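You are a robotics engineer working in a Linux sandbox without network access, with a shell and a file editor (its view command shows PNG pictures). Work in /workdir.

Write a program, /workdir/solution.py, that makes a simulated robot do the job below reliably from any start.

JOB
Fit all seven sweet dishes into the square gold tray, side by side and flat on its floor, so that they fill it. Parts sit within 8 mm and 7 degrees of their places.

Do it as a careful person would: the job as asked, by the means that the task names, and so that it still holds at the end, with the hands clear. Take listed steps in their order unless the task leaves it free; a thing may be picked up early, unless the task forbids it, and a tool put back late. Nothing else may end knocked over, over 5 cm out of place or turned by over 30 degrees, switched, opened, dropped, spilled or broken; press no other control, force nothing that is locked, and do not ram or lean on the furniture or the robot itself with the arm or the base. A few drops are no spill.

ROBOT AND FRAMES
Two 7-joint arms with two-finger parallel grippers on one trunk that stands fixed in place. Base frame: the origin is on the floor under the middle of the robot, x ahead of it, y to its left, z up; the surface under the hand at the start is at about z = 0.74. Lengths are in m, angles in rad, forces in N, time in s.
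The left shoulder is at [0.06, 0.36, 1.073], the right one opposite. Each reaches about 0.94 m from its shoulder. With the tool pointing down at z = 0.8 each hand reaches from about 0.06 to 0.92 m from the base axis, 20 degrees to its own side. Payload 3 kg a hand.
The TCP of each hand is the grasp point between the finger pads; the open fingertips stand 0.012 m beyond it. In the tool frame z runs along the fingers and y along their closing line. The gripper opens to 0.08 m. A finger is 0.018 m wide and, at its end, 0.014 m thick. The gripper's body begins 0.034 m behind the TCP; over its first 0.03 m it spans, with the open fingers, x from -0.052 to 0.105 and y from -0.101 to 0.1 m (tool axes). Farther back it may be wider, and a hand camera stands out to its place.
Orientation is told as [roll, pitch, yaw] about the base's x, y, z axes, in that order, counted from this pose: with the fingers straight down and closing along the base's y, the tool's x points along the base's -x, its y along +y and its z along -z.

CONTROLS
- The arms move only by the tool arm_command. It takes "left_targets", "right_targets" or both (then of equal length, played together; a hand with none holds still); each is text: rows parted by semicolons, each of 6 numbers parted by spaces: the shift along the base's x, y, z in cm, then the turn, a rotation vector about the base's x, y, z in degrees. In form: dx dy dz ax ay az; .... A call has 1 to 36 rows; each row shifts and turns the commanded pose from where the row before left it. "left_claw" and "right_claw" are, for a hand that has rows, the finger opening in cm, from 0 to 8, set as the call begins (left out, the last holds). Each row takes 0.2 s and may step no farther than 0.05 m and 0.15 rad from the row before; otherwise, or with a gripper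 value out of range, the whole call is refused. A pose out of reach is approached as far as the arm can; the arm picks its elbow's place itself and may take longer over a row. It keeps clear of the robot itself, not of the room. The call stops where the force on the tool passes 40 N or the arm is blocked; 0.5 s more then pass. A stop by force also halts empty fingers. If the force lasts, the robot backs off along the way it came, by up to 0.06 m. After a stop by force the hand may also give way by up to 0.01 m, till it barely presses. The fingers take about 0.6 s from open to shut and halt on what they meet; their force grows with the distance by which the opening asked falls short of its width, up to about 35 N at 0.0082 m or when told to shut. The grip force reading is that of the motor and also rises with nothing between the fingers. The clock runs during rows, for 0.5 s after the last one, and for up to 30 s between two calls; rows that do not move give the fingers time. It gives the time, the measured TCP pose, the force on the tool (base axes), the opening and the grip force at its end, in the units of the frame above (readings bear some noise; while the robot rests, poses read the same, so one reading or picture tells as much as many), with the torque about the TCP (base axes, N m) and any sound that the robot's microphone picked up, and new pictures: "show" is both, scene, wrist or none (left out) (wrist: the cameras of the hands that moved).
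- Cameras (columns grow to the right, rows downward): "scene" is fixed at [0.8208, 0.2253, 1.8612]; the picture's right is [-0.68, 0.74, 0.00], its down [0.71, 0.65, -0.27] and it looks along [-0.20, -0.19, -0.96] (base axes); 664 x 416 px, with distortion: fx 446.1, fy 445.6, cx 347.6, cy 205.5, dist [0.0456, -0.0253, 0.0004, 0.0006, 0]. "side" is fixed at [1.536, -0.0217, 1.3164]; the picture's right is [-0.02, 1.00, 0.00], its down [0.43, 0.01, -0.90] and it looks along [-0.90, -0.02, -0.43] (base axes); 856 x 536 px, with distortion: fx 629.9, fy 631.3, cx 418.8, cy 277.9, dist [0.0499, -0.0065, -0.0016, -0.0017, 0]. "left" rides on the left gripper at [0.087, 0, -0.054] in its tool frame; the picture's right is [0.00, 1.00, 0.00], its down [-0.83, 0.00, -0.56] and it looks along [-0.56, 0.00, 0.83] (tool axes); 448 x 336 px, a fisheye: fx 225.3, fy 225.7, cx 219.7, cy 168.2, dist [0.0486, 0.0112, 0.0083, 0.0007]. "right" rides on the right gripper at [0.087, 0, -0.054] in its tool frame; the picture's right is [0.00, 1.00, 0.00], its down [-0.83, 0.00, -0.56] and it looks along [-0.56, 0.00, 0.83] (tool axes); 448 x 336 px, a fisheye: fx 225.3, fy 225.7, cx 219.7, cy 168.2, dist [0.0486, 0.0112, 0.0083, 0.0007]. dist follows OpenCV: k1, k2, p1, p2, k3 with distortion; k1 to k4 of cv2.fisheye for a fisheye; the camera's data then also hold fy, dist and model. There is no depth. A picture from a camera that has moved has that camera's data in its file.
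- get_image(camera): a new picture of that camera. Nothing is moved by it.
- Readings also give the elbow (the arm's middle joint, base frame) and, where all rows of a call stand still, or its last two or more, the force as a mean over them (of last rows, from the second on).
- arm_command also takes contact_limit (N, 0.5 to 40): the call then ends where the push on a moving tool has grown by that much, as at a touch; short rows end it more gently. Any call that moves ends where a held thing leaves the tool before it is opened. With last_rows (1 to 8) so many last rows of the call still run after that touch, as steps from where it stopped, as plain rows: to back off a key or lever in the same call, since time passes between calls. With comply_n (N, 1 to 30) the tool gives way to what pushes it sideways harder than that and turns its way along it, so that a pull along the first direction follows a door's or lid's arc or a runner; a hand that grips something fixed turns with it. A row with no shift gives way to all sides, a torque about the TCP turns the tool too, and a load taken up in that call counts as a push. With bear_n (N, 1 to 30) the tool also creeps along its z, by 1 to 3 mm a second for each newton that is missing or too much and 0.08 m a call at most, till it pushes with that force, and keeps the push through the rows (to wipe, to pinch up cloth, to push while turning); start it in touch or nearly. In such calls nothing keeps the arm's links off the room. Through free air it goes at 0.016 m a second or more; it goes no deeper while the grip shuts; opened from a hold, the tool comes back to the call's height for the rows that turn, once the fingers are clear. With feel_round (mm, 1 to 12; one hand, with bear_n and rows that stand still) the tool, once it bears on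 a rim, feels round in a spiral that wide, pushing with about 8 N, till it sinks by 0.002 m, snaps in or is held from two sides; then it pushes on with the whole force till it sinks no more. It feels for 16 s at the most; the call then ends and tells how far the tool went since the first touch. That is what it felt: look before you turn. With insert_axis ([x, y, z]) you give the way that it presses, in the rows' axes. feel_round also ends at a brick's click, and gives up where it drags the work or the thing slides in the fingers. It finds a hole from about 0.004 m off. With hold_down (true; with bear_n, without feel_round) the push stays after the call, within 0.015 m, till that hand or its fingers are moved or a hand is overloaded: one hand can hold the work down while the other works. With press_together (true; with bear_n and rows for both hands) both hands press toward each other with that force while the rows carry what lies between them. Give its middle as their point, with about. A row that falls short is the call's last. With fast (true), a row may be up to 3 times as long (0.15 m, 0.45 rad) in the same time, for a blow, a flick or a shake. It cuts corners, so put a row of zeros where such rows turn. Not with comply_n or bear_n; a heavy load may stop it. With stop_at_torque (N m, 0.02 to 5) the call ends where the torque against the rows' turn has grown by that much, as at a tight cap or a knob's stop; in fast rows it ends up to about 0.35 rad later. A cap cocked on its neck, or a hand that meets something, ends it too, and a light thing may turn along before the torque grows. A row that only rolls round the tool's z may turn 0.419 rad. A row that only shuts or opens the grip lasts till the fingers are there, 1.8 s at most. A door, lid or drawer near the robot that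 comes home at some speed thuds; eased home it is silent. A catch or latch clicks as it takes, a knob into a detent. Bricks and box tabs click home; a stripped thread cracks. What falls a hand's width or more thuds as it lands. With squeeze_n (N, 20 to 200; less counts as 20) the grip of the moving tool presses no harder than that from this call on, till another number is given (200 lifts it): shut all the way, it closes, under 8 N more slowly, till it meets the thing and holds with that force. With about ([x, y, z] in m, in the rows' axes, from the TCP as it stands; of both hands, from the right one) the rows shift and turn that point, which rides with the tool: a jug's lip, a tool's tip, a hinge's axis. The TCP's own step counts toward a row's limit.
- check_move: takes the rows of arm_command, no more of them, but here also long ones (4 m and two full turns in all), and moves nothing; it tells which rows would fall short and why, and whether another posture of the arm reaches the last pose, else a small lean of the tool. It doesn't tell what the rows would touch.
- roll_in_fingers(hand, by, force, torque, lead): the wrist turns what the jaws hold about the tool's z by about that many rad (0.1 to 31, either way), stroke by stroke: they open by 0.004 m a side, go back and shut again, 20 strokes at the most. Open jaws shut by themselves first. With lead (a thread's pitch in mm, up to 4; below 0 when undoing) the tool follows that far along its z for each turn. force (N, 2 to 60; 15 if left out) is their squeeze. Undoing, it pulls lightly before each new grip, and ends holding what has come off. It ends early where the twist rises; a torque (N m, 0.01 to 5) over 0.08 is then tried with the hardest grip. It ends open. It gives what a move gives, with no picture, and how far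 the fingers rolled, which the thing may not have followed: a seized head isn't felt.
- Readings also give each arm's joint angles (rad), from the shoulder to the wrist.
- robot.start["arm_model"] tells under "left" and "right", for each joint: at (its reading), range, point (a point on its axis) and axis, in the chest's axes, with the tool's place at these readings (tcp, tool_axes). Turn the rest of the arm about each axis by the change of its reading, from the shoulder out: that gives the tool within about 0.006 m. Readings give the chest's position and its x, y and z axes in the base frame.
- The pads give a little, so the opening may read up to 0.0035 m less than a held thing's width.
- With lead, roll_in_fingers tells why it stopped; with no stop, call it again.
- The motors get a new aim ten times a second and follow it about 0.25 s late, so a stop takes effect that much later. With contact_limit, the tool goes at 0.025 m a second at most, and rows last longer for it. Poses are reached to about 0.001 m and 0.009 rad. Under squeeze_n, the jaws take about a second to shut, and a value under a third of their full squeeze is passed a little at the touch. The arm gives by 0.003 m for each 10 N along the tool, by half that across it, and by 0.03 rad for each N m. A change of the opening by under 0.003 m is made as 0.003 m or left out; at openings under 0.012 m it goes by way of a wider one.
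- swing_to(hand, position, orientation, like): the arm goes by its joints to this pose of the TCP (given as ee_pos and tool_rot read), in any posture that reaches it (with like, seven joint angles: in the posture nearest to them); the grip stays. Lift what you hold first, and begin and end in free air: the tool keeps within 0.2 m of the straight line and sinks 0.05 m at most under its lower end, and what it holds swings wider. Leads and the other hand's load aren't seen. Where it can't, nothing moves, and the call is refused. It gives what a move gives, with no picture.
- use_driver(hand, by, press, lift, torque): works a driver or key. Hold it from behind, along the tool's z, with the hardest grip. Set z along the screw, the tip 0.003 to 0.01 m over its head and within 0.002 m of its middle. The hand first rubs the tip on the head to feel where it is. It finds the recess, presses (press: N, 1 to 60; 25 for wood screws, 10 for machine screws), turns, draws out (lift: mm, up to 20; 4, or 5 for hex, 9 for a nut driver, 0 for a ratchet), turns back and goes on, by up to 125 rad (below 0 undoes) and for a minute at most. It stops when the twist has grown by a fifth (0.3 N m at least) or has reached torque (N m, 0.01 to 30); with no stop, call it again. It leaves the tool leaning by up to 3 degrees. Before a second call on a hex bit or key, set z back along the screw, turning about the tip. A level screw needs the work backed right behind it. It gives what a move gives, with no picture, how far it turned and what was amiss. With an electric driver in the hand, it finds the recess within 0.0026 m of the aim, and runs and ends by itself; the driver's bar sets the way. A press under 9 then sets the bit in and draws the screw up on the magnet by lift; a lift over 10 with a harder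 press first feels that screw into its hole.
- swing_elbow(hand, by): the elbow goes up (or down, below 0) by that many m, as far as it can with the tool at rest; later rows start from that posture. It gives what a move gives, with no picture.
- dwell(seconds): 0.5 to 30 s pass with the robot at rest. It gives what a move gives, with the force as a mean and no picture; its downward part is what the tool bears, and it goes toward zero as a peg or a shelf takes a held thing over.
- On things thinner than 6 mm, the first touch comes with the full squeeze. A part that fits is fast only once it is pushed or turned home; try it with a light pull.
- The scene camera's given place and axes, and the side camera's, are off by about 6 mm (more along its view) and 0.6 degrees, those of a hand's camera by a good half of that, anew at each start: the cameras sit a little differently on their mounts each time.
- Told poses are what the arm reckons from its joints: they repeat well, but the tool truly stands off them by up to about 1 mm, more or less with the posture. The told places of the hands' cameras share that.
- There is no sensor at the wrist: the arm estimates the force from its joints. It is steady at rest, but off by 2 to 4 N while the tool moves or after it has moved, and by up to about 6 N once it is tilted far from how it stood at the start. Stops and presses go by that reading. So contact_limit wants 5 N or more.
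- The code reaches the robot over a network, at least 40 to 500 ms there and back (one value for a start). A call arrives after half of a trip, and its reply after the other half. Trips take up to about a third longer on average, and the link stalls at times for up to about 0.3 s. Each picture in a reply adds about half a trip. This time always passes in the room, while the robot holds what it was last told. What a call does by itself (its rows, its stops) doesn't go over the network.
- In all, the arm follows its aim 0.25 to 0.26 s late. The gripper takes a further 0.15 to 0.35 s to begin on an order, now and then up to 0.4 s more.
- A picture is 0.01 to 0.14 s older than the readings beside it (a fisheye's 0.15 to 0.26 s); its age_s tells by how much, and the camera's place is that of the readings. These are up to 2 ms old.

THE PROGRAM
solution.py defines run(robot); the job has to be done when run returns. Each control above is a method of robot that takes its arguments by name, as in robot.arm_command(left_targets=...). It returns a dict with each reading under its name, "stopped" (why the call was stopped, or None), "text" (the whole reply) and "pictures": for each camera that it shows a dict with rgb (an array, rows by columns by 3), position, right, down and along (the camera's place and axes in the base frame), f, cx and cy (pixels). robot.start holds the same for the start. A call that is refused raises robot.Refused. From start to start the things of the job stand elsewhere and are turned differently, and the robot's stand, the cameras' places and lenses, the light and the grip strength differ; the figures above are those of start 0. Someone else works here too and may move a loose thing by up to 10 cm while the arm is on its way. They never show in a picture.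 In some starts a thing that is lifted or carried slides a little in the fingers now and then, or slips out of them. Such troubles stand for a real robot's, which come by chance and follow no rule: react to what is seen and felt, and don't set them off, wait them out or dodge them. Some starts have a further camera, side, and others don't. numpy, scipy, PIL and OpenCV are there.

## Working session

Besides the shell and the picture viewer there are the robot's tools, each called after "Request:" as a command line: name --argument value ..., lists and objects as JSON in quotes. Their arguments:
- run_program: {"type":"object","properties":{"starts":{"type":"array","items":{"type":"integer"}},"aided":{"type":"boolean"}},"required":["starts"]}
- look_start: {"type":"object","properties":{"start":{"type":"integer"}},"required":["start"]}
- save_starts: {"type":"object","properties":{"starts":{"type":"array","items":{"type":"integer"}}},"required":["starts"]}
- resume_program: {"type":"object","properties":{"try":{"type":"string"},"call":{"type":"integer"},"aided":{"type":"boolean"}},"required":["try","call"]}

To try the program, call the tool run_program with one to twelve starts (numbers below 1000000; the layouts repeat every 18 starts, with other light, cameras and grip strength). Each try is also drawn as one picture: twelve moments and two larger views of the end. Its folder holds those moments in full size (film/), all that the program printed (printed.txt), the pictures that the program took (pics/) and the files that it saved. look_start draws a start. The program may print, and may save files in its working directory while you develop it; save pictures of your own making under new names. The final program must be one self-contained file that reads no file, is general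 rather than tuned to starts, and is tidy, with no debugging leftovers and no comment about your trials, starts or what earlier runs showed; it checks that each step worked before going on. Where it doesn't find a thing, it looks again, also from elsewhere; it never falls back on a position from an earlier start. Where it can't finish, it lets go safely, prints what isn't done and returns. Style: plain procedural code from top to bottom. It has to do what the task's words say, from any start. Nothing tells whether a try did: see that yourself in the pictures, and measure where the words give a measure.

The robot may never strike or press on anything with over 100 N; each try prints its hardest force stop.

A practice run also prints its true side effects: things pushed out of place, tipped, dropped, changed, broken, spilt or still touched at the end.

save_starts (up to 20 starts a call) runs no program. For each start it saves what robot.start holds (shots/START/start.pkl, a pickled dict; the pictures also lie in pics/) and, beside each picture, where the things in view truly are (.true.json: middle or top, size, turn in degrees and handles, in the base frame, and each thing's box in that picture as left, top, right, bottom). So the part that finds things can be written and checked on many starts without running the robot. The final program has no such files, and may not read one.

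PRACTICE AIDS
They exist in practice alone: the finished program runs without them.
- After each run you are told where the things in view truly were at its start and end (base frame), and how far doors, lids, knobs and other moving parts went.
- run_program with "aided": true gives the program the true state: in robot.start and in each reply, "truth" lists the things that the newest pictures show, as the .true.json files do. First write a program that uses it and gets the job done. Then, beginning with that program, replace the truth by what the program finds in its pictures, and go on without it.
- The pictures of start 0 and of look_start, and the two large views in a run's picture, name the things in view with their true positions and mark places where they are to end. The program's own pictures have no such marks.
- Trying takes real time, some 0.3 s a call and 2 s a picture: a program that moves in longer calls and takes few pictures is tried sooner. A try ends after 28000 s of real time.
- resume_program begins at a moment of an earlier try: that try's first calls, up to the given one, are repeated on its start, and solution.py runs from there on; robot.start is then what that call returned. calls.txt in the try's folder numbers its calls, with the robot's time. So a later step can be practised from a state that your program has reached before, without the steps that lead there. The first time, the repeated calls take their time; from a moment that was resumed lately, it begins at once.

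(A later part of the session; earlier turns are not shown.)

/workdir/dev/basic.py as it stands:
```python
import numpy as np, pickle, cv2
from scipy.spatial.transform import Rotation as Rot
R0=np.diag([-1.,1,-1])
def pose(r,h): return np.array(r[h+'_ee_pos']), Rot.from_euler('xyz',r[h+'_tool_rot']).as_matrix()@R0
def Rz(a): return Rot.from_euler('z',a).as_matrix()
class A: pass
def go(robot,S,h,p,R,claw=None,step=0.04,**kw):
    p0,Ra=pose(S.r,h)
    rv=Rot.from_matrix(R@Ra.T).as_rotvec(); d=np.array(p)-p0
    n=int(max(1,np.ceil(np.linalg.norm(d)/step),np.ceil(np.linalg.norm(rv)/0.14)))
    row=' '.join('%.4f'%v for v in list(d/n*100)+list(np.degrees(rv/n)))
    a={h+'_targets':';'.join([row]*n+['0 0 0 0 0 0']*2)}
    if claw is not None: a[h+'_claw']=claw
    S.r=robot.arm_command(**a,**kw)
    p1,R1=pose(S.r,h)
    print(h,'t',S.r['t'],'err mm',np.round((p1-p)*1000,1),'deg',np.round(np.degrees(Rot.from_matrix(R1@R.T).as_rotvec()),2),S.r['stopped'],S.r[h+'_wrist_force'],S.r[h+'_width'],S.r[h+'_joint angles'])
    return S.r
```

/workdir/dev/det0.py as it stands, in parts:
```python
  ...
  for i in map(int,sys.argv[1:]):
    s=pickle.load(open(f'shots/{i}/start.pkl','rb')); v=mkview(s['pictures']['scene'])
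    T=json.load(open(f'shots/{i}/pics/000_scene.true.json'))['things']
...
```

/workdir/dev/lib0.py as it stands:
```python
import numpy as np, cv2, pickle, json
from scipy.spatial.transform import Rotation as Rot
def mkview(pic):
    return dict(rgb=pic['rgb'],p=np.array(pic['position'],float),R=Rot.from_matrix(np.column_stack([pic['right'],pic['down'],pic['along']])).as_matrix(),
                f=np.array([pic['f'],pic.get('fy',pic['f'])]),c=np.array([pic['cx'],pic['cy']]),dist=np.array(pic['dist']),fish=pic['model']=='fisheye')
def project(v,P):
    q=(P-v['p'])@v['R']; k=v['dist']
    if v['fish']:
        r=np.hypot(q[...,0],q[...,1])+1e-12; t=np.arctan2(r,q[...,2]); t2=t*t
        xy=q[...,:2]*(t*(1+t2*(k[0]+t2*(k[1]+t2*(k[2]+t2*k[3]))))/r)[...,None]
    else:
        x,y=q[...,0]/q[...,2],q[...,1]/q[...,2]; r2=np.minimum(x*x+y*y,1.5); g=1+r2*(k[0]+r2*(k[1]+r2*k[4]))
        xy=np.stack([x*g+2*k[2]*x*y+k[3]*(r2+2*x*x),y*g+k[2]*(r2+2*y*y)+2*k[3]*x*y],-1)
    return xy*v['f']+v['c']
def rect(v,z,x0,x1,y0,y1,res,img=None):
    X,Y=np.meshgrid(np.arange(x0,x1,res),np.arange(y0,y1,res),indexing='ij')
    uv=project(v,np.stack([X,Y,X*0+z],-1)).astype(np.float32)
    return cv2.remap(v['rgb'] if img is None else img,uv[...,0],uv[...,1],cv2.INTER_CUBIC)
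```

View /workdir/view/z.png

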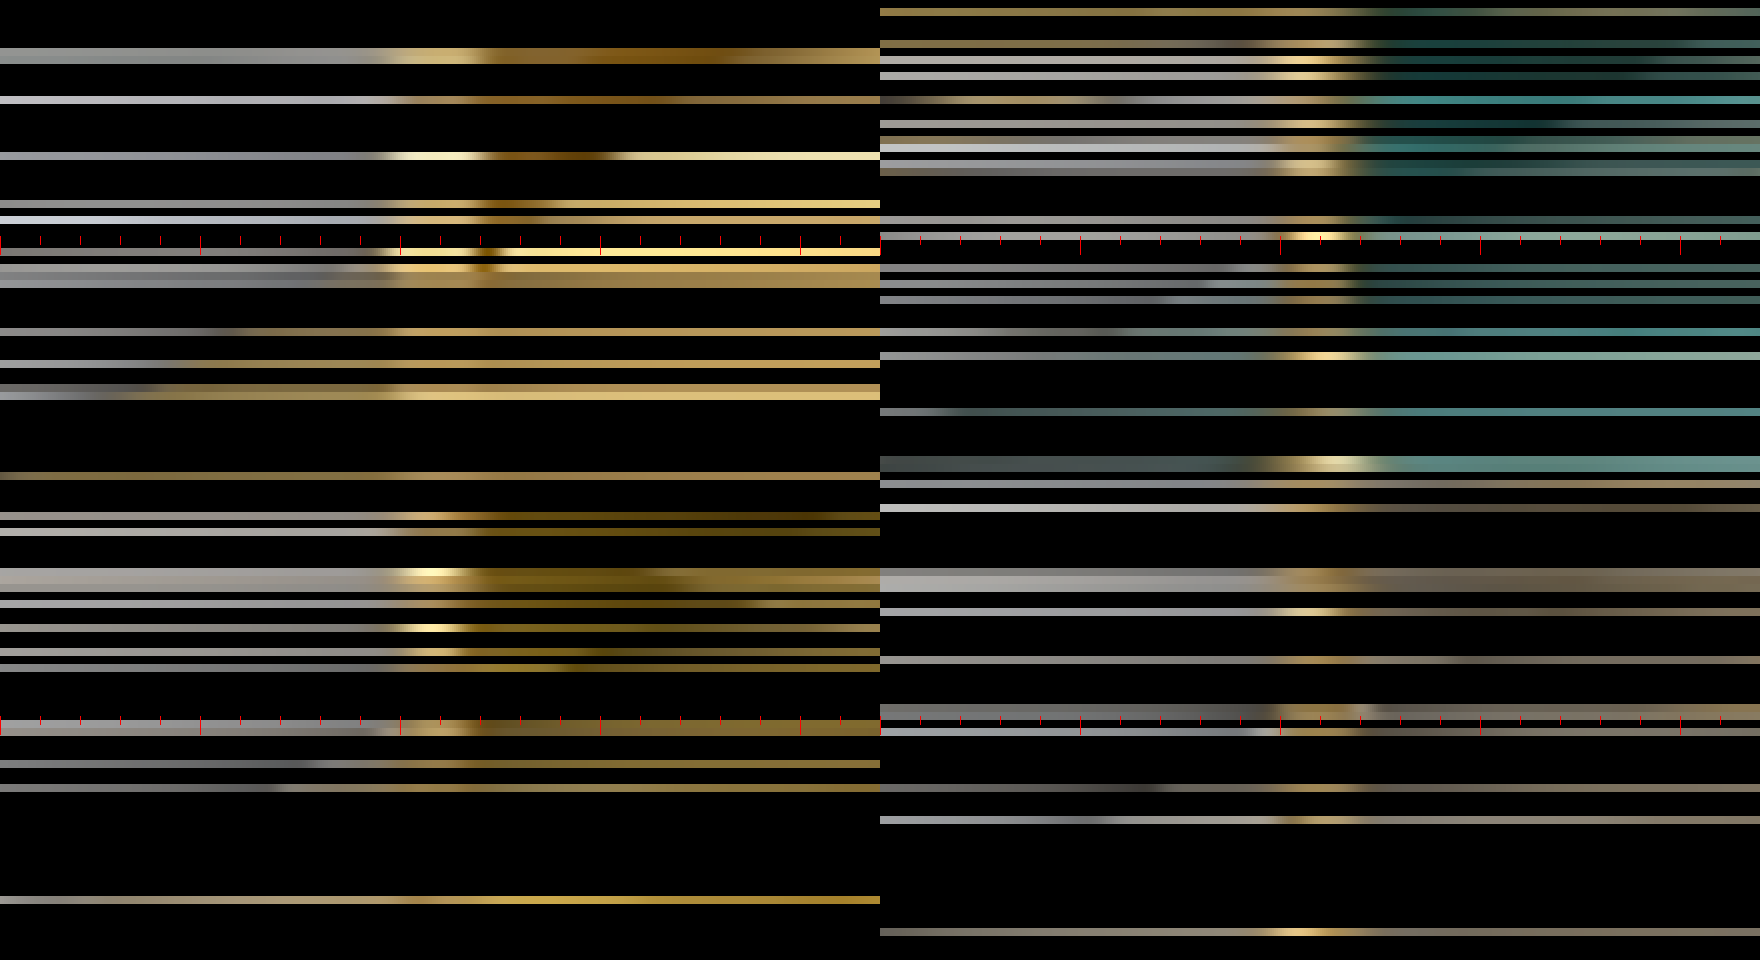

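View /workdir/view/z2.png

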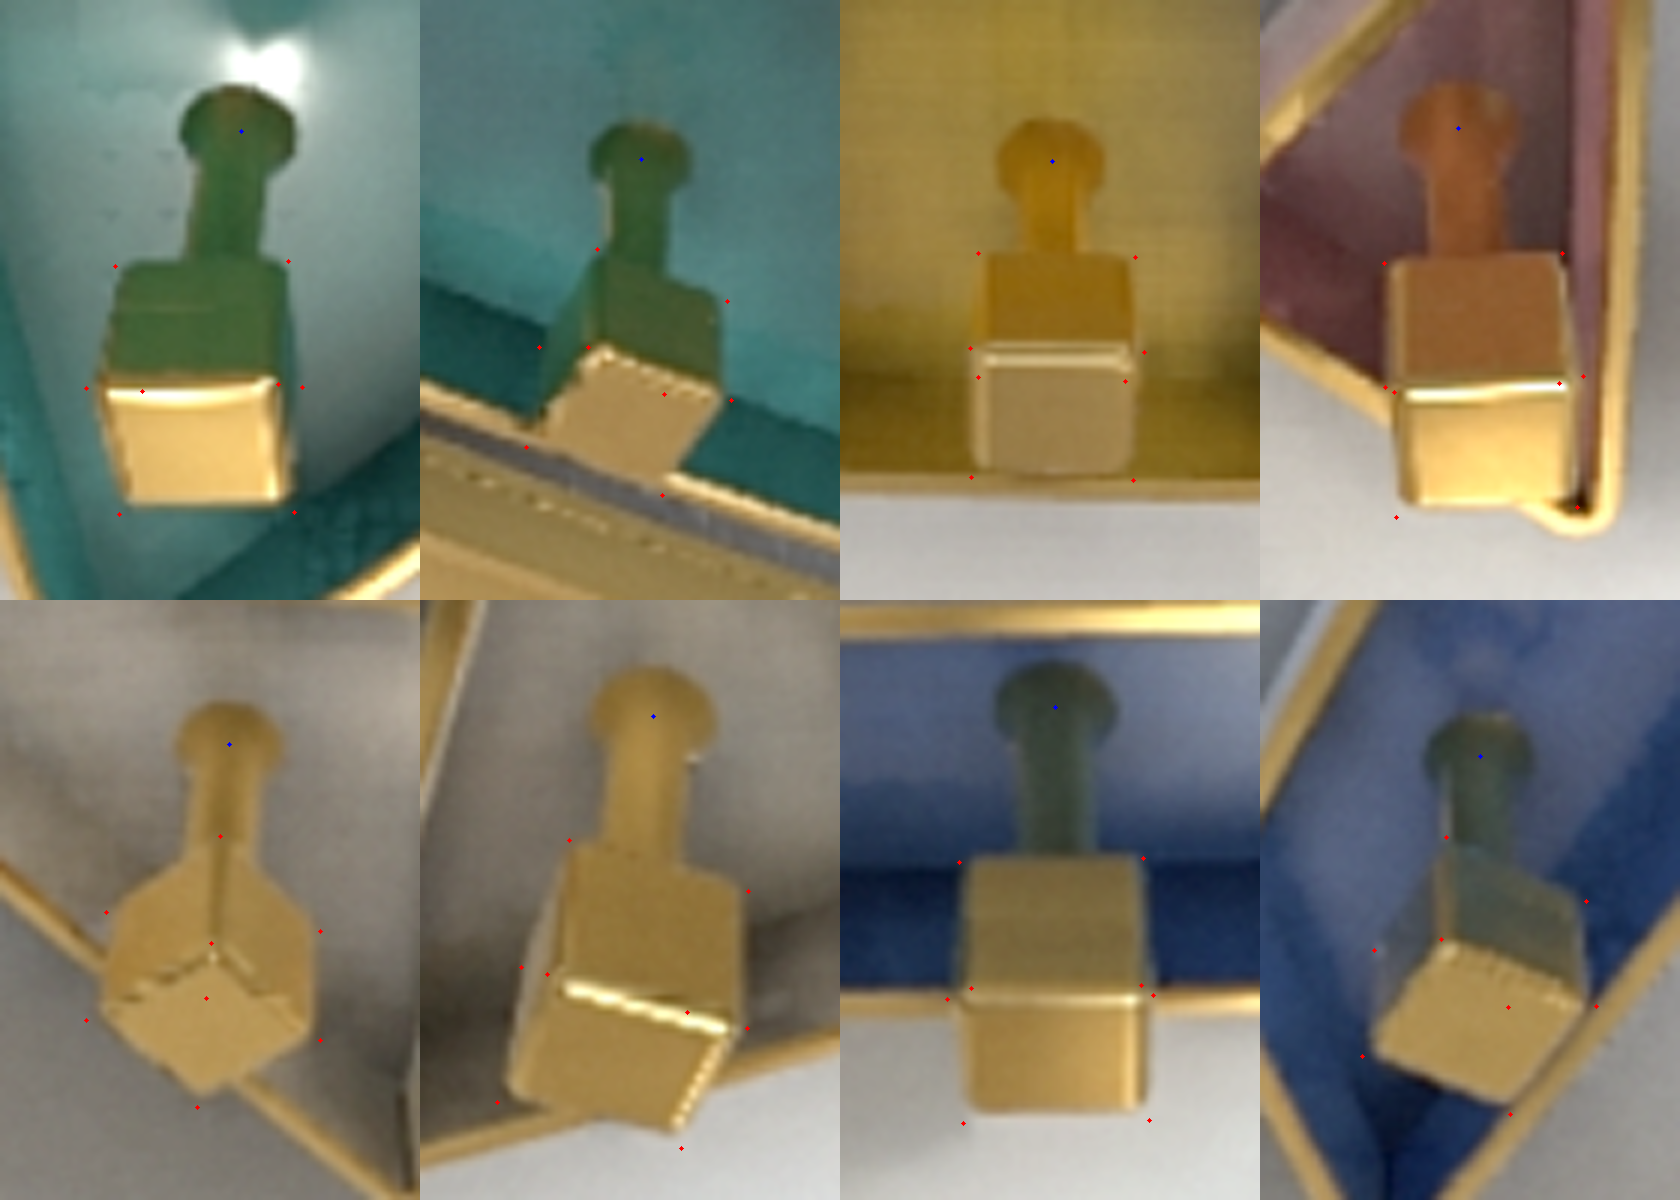

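```bash
cd /workdir; cat dev/basic.py > solution.py; cat >> solution.py <<'E'
def run(robot):
    S=A(); S.r=robot.start; log=[]
    def snap(h,tag):
        r=robot.get_image(camera=h); log.append((tag,h,r,S.r))
    def Y(d): return Rz(np.radians(d))@R0
    go(robot,S,'right',[0.35,-0.42,1.0],R0)
    h='left'
    p=[0.6917,0.4316,0.83]
    go(robot,S,h,p,Y(28.1),claw=3.2); snap(h,'pre')
    print('repeat corrections')
    for i in range(4): go(robot,S,h,p,Y(28.1))
    print('zero rows')
    for i in range(3):
        S.r=robot.arm_command(left_targets='0 0 0 0 0 0;0 0 0 0 0 0'); print(S.r['left_ee_pos'],S.r['left_tool_rot'])
    print('small steps')
    for i in range(6):
        S.r=robot.arm_command(left_targets='0.03 0 0 0 0 0.15;0 0 0 0 0 0'); print(S.r['left_ee_pos'],S.r['left_tool_rot'])
    tray=np.array([0.6526,0.0241])
    for name,xy,a,dst,b in [('square',[0.6917,0.4316],28.1,[0,0.057],45),('large',[0.6681,0.2055],2.45,[0.0755,0],90.1),('small',[0.4824,0.2427],3.3,[-0.04,0.0],-90)]:
        go(robot,S,h,xy+[0.86],Y(a),claw=3.2)
        go(robot,S,h,xy+[0.815],Y(a)); snap(h,'pre')
        go(robot,S,h,xy+[0.786],Y(a),contact_limit=8); go(robot,S,h,xy+[0.786],Y(a)); snap(h,'around')
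        S.r=robot.arm_command(left_targets='0 0 0 0 0 0',left_claw=0); print(S.r['text']); snap(h,'closed')
        go(robot,S,h,xy+[0.86],Y(a)); snap(h,'lifted')
        q=list(tray+dst)
        go(robot,S,h,q+[0.86],Y(b)); snap(h,'over')
        go(robot,S,h,q+[0.82],Y(b)); snap(h,'low')
        go(robot,S,h,q+[0.796],Y(b),contact_limit=6)
        for z in np.arange(0.793,0.7875,-0.001): go(robot,S,h,q+[z],Y(b))
        snap(h,'down')
        S.r=robot.arm_command(left_targets='0 0 0 0 0 0',left_claw=3); print(S.r['text']); snap(h,'open')
        go(robot,S,h,q+[0.86],Y(b)); snap(h,'after')
    pickle.dump(log,open('log.pkl','wb'))
E
```

```text
(no output)
```

Request:
run_program --starts '[0]' --aided true

```text
start 0: the program ran to its end; ended at 136 s after 94 calls; force stops 0; side effects: none; picture: runs/003_start0/film.png
truly, at the start (base frame, m): gold sweet tray middle [0.653, 0.024, 0.751], turned -90.0 degrees; large teal dish middle [0.667, 0.222, 0.767], turned 2.0 degrees; large teal dish middle [0.64, -0.223, 0.767], turned 173.0 degrees; cream dish middle [0.571, -0.433, 0.767], turned -20.0 degrees; slanted blue dish middle [0.762, -0.448, 0.767], turned 92.0 degrees; small pink dish middle [0.829, 0.23, 0.767], turned 71.0 degrees; square yellow dish middle [0.692, 0.431, 0.767], turned -62.0 degrees; small pink dish middle [0.483, 0.235, 0.767], turned -177.0 degrees
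truly, at the end (base frame, m): gold sweet tray middle [0.653, 0.024, 0.751], turned -90.0 degrees; large teal dish middle [0.669, 0.221, 0.767], turned 3.0 degrees; large teal dish middle [0.64, -0.223, 0.767], turned 173.0 degrees; cream dish middle [0.571, -0.433, 0.767], turned -20.0 degrees; slanted blue dish middle [0.762, -0.448, 0.767], turned 92.0 degrees; small pink dish middle [0.829, 0.23, 0.767], turned 71.0 degrees; square yellow dish middle [0.615, 0.489, 0.767], turned -68.0 degrees; small pink dish middle [0.606, 0.023, 0.775], turned 90.0 degrees
 [4.712, -2.618]
chest position: [-0.0001, 0.0001, 1.0729]
chest axes: [[1.0, 0.0, 0.0], [0.0, 1.0, 0.0], [0.0, 0.0, 1.0]]
left t 110.9 err mm [0.  0.1 0. ] deg [0.11 0.12 0.19] None [1.3, 2.0, -3.8] 0.0157 [0.318, 0.098, -0.045, 2.604, 0.007, 0.443, 0.328]
left t 115.2 err mm [-0.2  0.3  0.3] deg [ 0.    0.   -0.01] None [-0.7, 2.2, -4.0] 0.0158 [0.309, 0.581, 0.255, 1.836, -0.206, 0.749, -0.894]
left t 117.6 err mm [ 0.  -0.2 -0.8] deg [ 0.    0.   -0.01] None [-1.3, 3.6, -2.3] 0.0158 [0.325, 0.661, 0.237, 1.824, -0.23, 0.682, -0.878]
left t 120.4 err mm [0.1 0.1 0.6] deg [ 0.    0.   -0.01] None [1.9, 1.9, -4.2] 0.0158 [0.332, 0.707, 0.225, 1.813, -0.244, 0.648, -0.871]
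left t 122.0 err mm [0.1 0.1 0.9] deg [ 0.    0.   -0.01] None [1.6, 3.6, -3.3] 0.0158 [0.332, 0.714, 0.225, 1.81, -0.244, 0.646, -0.871]
left t 123.5 err mm [0.2 0.1 1.9] deg [ 0.    0.11 -0.01] None [0.4, 4.2, 0.0] 0.0158 [0.332, 0.714, 0.225, 1.808, -0.244, 0.648, -0.871]
left t 125.0 err mm [ 0.5 -0.1  2.8] deg [ 0.    0.11 -0.01] None [-1.4, 5.6, 6.0] 0.0158 [0.332, 0.716, 0.225, 1.806, -0.244, 0.648, -0.873]
left t 126.5 err mm [ 0.6 -0.3  3.8] deg [ 0.    0.   -0.01] None [-1.0, 6.8, 13.1] 0.0158 [0.332, 0.716, 0.225, 1.806, -0.244, 0.646, -0.871]
left t 128.0 err mm [ 0.7 -0.5  4.7] deg [-0.06 -0.17 -0.01] None [-3.1, 7.8, 22.9] 0.0158 [0.332, 0.716, 0.223, 1.806, -0.246, 0.642, -0.869]
left t 129.6 err mm [ 1.  -0.7  5.6] deg [-0.17 -0.52 -0.01] None [-4.1, 8.0, 31.3] 0.0158 [0.333, 0.716, 0.223, 1.81, -0.25, 0.634, -0.869]
t: 132.4
left_ee_pos: [0.6137, 0.0232, 0.7936]
left_tool_rot: [0.009, -0.005, -1.573]
left_wrist_force: [2.0, 1.6, -3.2]
left_mean force: [2.11, 1.61, -2.98]
left_torque: [-0.36, 0.29, -0.02]
left_width: 0.0298
left_grasp_force: 0.0
left_joint angles: [0.332, 0.714, 0.225, 1.812, -0.25, 0.632, -0.867]
left_elbow: [0.3069, 0.255, 1.2591]
right_ee_pos: [0.3496, -0.4197, 0.9998]
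right_tool_rot: [0.0, 0.0, 0.0]
right_wrist_force: [1.5, -0.4, 1.7]
right_mean force: [1.53, -0.4, 1.69]
right_torque: [0.02, 0.1, 0.01]
right_width: 0.08
right_grasp_force: 0.1
right_joint angles: [-0.08, -0.749, -0.138, 2.929, -0.113, 0.96, -0.115]
right_elbow: [-0.0959, -0.3589, 1.36]
left joints allow a turn about the tool's z of: [3.142, -3.665]
chest position: [-0.0, 0.0, 1.073]
chest axes: [[1.0, 0.0, 0.0], [0.0, 1.0, 0.0], [0.0, 0.0, 1.0]]
left t 134.7 err mm [ -3.    1.7 -19.7] deg [0.11 0.52 0.05] None [0.1, 2.3, -2.6] 0.0298 [0.307, 0.616, 0.255, 1.838, -0.218, 0.723, -0.888]
```

```bash
cd /workdir; grep -E "^left t|^\[|^repeat|^zero|^small|grasp_force|left_width" runs/003_start0/printed.txt | grep -v right_ | cut -c1-110
cat > dev/m2.py <<'E'
import pickle, numpy as np, cv2,sys
L=pickle.load(open('runs/003_start0/log.pkl','rb'))
ims=[cv2.putText(e[2]['pictures'][e[1]]['rgb'].copy(),f'{i} {e[0]}',(5,15),0,0.5,(255,0,0)) for i,e in enumerate(L)]
b=[ims[i] for i in [1,2,3,4,10,11,12,13,19,21,23,24,25,26,27,14]]
cv2.imwrite(f'view/z.png',np.vstack([np.hstack(b[i:i+4]) for i in range(0,len(b),4)])[:,:,::-1])
E
python3 dev/m2.py
```

```text
left t 5.7 err mm [0.3 0.  0. ] deg [-0.1  -0.05  0.03] None [0.6, 2.4, -2.9] 0.0318 [-0.007, 0.6, -0.112, 1.8
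repeat corrections
left t 7.8 err mm [ 0.2 -0.2  0. ] deg [-0.1  -0.05  0.03] None [0.5, 2.4, -2.7] 0.0318 [-0.005, 0.6, -0.112, 
left t 9.3 err mm [ 0.2 -0.2  0. ] deg [-0.1  -0.05  0.03] None [0.5, 2.3, -2.8] 0.0318 [-0.005, 0.6, -0.112, 
left t 10.9 err mm [-0.2 -0.1 -0.2] deg [0.27 0.34 0.03] None [1.8, 2.6, -3.1] 0.0318 [0.0, 0.602, -0.117, 1.8
left t 12.4 err mm [-0.2 -0.1  1. ] deg [-0.16  0.05  0.03] None [0.1, 2.5, -2.9] 0.0318 [-0.007, 0.597, -0.11
zero rows
[0.6915, 0.4315, 0.8309] [-0.002, 0.002, 0.491]
[0.6915, 0.4315, 0.8309] [-0.002, 0.002, 0.491]
[0.6915, 0.4315, 0.8309] [-0.002, 0.002, 0.491]
small steps
[0.6915, 0.4315, 0.8309] [-0.002, 0.002, 0.491]
[0.6921, 0.4325, 0.8309] [-0.002, 0.002, 0.491]
[0.6921, 0.4324, 0.8309] [-0.002, 0.002, 0.499]
[0.6928, 0.4316, 0.8306] [-0.002, 0.002, 0.499]
[0.6927, 0.4316, 0.8307] [-0.002, 0.002, 0.499]
[0.6927, 0.4316, 0.8307] [-0.002, 0.002, 0.499]
left t 25.7 err mm [0.6 0.  0.2] deg [ 0.19 -0.35  0.49] None [-0.3, 1.9, -3.4] 0.0318 [0.005, 0.543, -0.124, 
left t 27.4 err mm [ 0.   0.4 -0.7] deg [-0.1   0.07 -0.03] None [-0.4, 1.3, -3.1] 0.0318 [-0.01, 0.632, -0.10
left t 30.5 err mm [-0.5  0.3  0.6] deg [-0.05 -0.03 -0.03] None [0.3, 1.9, -2.3] 0.0318 [-0.016, 0.689, -0.10
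left t 32.0 err mm [ 0.4 -0.6 -0.5] deg [-0.05 -0.03 -0.03] None [0.5, 1.7, -2.4] 0.0318 [-0.014, 0.693, -0.09
left_width: 0.0
left_grasp_force: 27.5
left t 36.5 err mm [0.1 0.2 0.3] deg [-0.05 -0.03 -0.03] None [2.0, 1.9, -3.3] 0.0 [-0.002, 0.543, -0.119, 1.8
left t 40.2 err mm [-0.8 -0.2  0.4] deg [ 0.24 -0.08 -0.14] None [2.2, 1.0, -1.7] 0.0 [0.517, 0.586, -0.082, 1
left t 42.6 err mm [ 0.1 -0.1  0. ] deg [-0.08  0.32 -0.08] None [0.5, 0.6, -2.6] 0.0 [0.504, 0.667, -0.07, 1.
left t 45.5 err mm [ 0.4 -0.3 -0.1] deg [ 0.28 -0.04 -0.08] None [-0.3, 0.5, -1.9] 0.0 [0.51, 0.716, -0.073, 1
left t 47.0 err mm [-0.4  0.1 -0.3] deg [-0.12 -0.28  0.38] None [2.2, 0.0, -1.2] 0.0 [0.508, 0.717, -0.072, 1
left t 48.5 err mm [0.4 0.2 0.5] deg [-0.12  0.45 -0.08] None [0.0, 2.4, -2.7] 0.0 [0.501, 0.723, -0.066, 1.77
left t 50.0 err mm [ 0.   0.  -0.4] deg [-0.12 -0.28 -0.08] None [-0.7, 4.2, -1.3] 0.0 [0.506, 0.723, -0.07, 1
left t 51.6 err mm [ 0.1 -0.1  0.6] deg [ 0.24 -0.   -0.08] None [-0.3, 3.5, 0.2] 0.0 [0.508, 0.726, -0.072, 1
left t 53.1 err mm [ 0.3 -0.2 -0.4] deg [ 0.24 -0.   -0.08] None [-0.4, 1.9, -0.3] 0.0 [0.508, 0.73, -0.072, 1
left t 54.6 err mm [-0.7 -0.1 -0.2] deg [-0.49  0.08 -0.08] None [0.2, 2.9, -3.4] 0.0 [0.499, 0.728, -0.063, 1
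left_width: 0.03
left_grasp_force: 0.0
left t 59.1 err mm [ 0.3  0.6 -0.2] deg [ 0.28  0.04 -0.19] None [1.9, 2.7, -1.7] 0.03 [0.517, 0.592, -0.084, 
left t 62.3 err mm [ 0.  -0.2  0.2] deg [-0.11 -0.   -0.04] None [0.8, -0.2, -0.7] 0.033 [0.225, 0.518, 0.024,
left t 64.0 err mm [-0.1  0.2  0.1] deg [-0.11 -0.   -0.04] None [0.1, 2.5, -1.7] 0.033 [0.227, 0.607, 0.023, 
left t 67.1 err mm [-0.6 -0.4 -0.3] deg [-0.11 -0.   -0.04] None [1.4, 2.5, -2.0] 0.033 [0.229, 0.668, 0.021, 
left t 68.6 err mm [-0.1  0.2 -0.3] deg [-0.11 -0.    0.07] None [0.5, 2.8, -4.2] 0.033 [0.229, 0.67, 0.021, 1
left_width: 0.0159
left_grasp_force: 34.7
left t 72.8 err mm [ 0.6 -0.3  0.9] deg [ 0.23  0.01 -0.04] stopped in row 4 (left hand): the held thing left 
left t 76.9 err mm [ 0.2 -0.5  0. ] deg [ 0.11 -0.06  0.03] None [1.3, 3.3, -3.5] 0.0 [0.618, 0.887, -0.215, 1
left t 79.2 err mm [-0.1  0.  -0.3] deg [ 0.11 -0.06  0.03] None [-0.3, 1.2, -2.4] 0.0 [0.613, 0.951, -0.206, 
left t 82.1 err mm [0.1 0.3 0.2] deg [-0.29  0.17  0.03] None [0.4, 2.1, -2.6] 0.0 [0.602, 0.997, -0.195, 1.26
left t 83.6 err mm [-0.1  0.2 -0.3] deg [ 0.11 -0.17  0.03] None [-0.6, 2.7, -1.2] 0.0 [0.607, 1.002, -0.199, 
left t 85.1 err mm [-0.7 -0.5 -0.4] deg [ 0.11 -0.17  0.03] None [-0.9, 3.1, -2.1] 0.0 [0.607, 1.002, -0.199, 
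left t 86.7 err mm [0.9 0.  0.4] deg [-0.29  0.17  0.03] None [-0.1, 0.8, -1.6] 0.0 [0.6, 1.009, -0.194, 1.248
left t 88.2 err mm [-0.7 -0.1  0.6] deg [ 0.11 -0.17  0.03] None [0.5, 0.1, -4.1] 0.0 [0.607, 1.004, -0.199, 1
left t 89.7 err mm [ 0.1  0.7 -0.2] deg [ 0.11 -0.17  0.03] None [0.0, 0.5, -2.9] 0.0 [0.606, 1.009, -0.199, 1
left t 91.2 err mm [ 0.4 -0.5 -0.2] deg [-0.29  0.23 -0.03] None [0.6, 1.2, -1.4] 0.0 [0.6, 1.016, -0.194, 1.2
left_width: 0.03
left_grasp_force: 0.0
left t 95.9 err mm [-0.1  0.3  0.1] deg [-0.17  0.17 -0.03] None [1.2, 1.4, -3.1] 0.03 [0.613, 0.885, -0.209, 
left t 100.1 err mm [-0.1 -1.3  0.5] deg [-0.27 -0.3  -0.32] None [-0.1, 3.4, -1.3] 0.033 [0.316, 0.094, -0.04
left t 101.8 err mm [ 0.1  0.4 -0.7] deg [0.21 0.3  0.19] None [0.2, 1.9, -3.5] 0.033 [0.318, 0.234, -0.042, 2
left t 104.9 err mm [0.3 0.3 0.1] deg [-0.17 -0.01 -0.32] None [0.3, 2.9, -0.3] 0.033 [0.3, 0.325, -0.023, 2.5
left t 106.4 err mm [0.3 0.2 0.1] deg [-0.17 -0.01  0.2 ] None [0.9, 3.5, -0.5] 0.033 [0.302, 0.325, -0.024, 2
left_width: 0.0157
left_grasp_force: 35.1
left t 110.9 err mm [0.  0.1 0. ] deg [0.11 0.12 0.19] None [1.3, 2.0, -3.8] 0.0157 [0.318, 0.098, -0.045, 2.6
left t 115.2 err mm [-0.2  0.3  0.3] deg [ 0.    0.   -0.01] None [-0.7, 2.2, -4.0] 0.0158 [0.309, 0.581, 0.25
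left t 117.6 err mm [ 0.  -0.2 -0.8] deg [ 0.    0.   -0.01] None [-1.3, 3.6, -2.3] 0.0158 [0.325, 0.661, 0.23
left t 120.4 err mm [0.1 0.1 0.6] deg [ 0.    0.   -0.01] None [1.9, 1.9, -4.2] 0.0158 [0.332, 0.707, 0.225, 1
left t 122.0 err mm [0.1 0.1 0.9] deg [ 0.    0.   -0.01] None [1.6, 3.6, -3.3] 0.0158 [0.332, 0.714, 0.225, 1
left t 123.5 err mm [0.2 0.1 1.9] deg [ 0.    0.11 -0.01] None [0.4, 4.2, 0.0] 0.0158 [0.332, 0.714, 0.225, 1.
left t 125.0 err mm [ 0.5 -0.1  2.8] deg [ 0.    0.11 -0.01] None [-1.4, 5.6, 6.0] 0.0158 [0.332, 0.716, 0.225
left t 126.5 err mm [ 0.6 -0.3  3.8] deg [ 0.    0.   -0.01] None [-1.0, 6.8, 13.1] 0.0158 [0.332, 0.716, 0.22
left t 128.0 err mm [ 0.7 -0.5  4.7] deg [-0.06 -0.17 -0.01] None [-3.1, 7.8, 22.9] 0.0158 [0.332, 0.716, 0.22
left t 129.6 err mm [ 1.  -0.7  5.6] deg [-0.17 -0.52 -0.01] None [-4.1, 8.0, 31.3] 0.0158 [0.333, 0.716, 0.22
left_width: 0.0298
left_grasp_force: 0.0
left t 134.7 err mm [ -3.    1.7 -19.7] deg [0.11 0.52 0.05] None [0.1, 2.3, -2.6] 0.0298 [0.307, 0.616, 0.255
```

View /workdir/view/z.png

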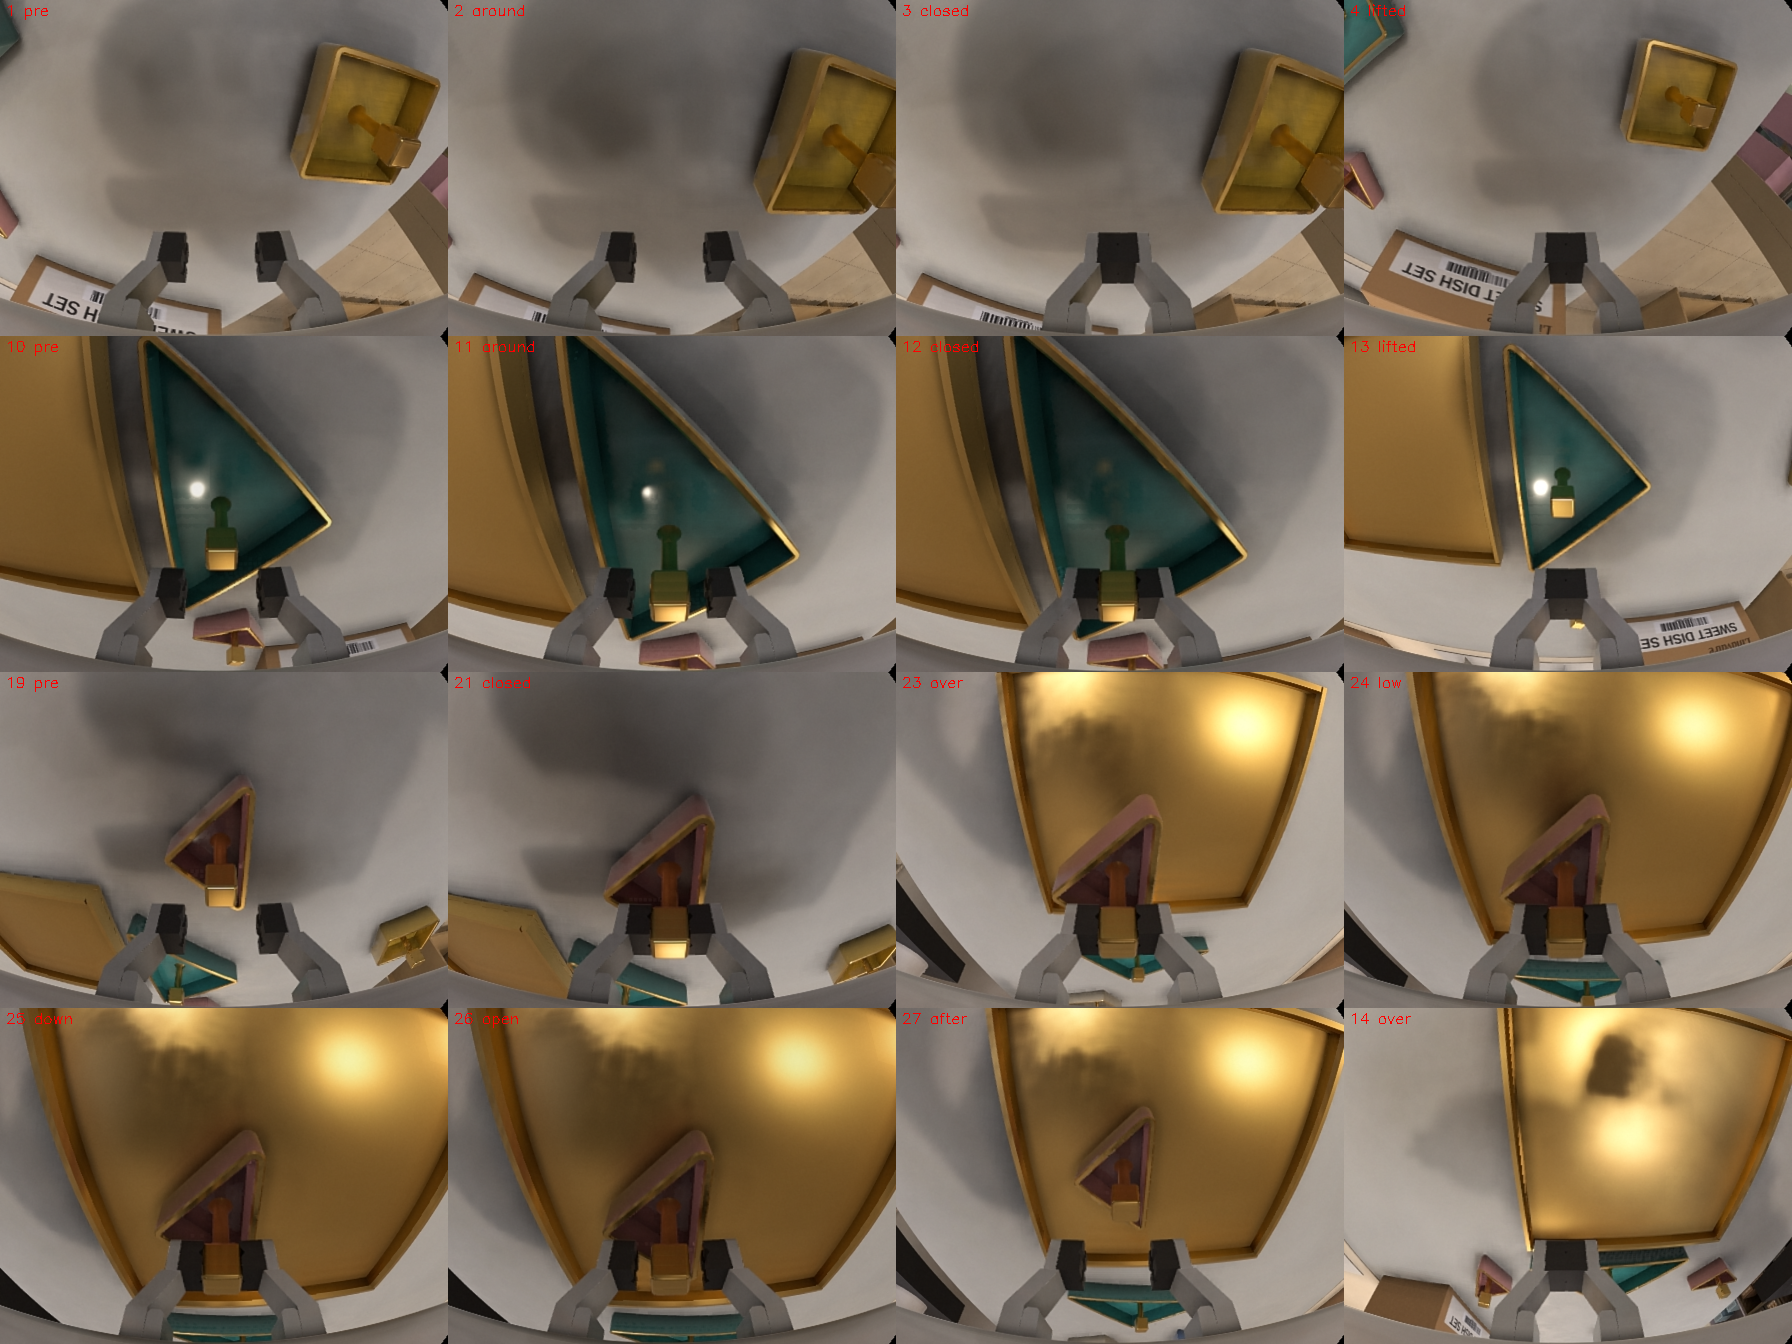

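```bash
cd /workdir; grep "held thing" runs/003_start0/printed.txt | cut -c1-300; cat > dev/r.py <<'E'
import sys; sys.path.insert(0,'dev')
from lib0 import *
ims=[]
for i in range(18):
    s=pickle.load(open(f'shots/{i}/start.pkl','rb')); v=mkview(s['pictures']['scene'])
    im=rect(v,0.74,0.2,1.1,-0.8,0.8,0.004).copy()
    for y in (-0.6,-0.5,0.6): cv2.line(im,(int((y+0.8)/0.004),0),(int((y+0.8)/0.004),225),(255,0,0),1)
    for x in (0.3,0.9): cv2.line(im,(0,int((x-0.2)/0.004)),(400,int((x-0.2)/0.004)),(0,0,255),1)
    cv2.putText(im,str(i),(5,215),0,0.6,(0,255,0),2)
    ims.append(im)
ims+= [ims[0]*0]*2
cv2.imwrite('view/z.png',np.vstack([np.hstack(ims[i:i+4]) for i in range(0,20,4)])[:,:,::-1])
E
python3 dev/r.py
```

```text
left t 72.8 err mm [ 0.6 -0.3  0.9] deg [ 0.23  0.01 -0.04] stopped in row 4 (left hand): the held thing left the tool; the commanded pose is now the measured one [-1.4, 0.5, -1.9] 0.0 [0.229, 0.518, 0.021, 1.916, -0.023, 0.707, 0.307]
```

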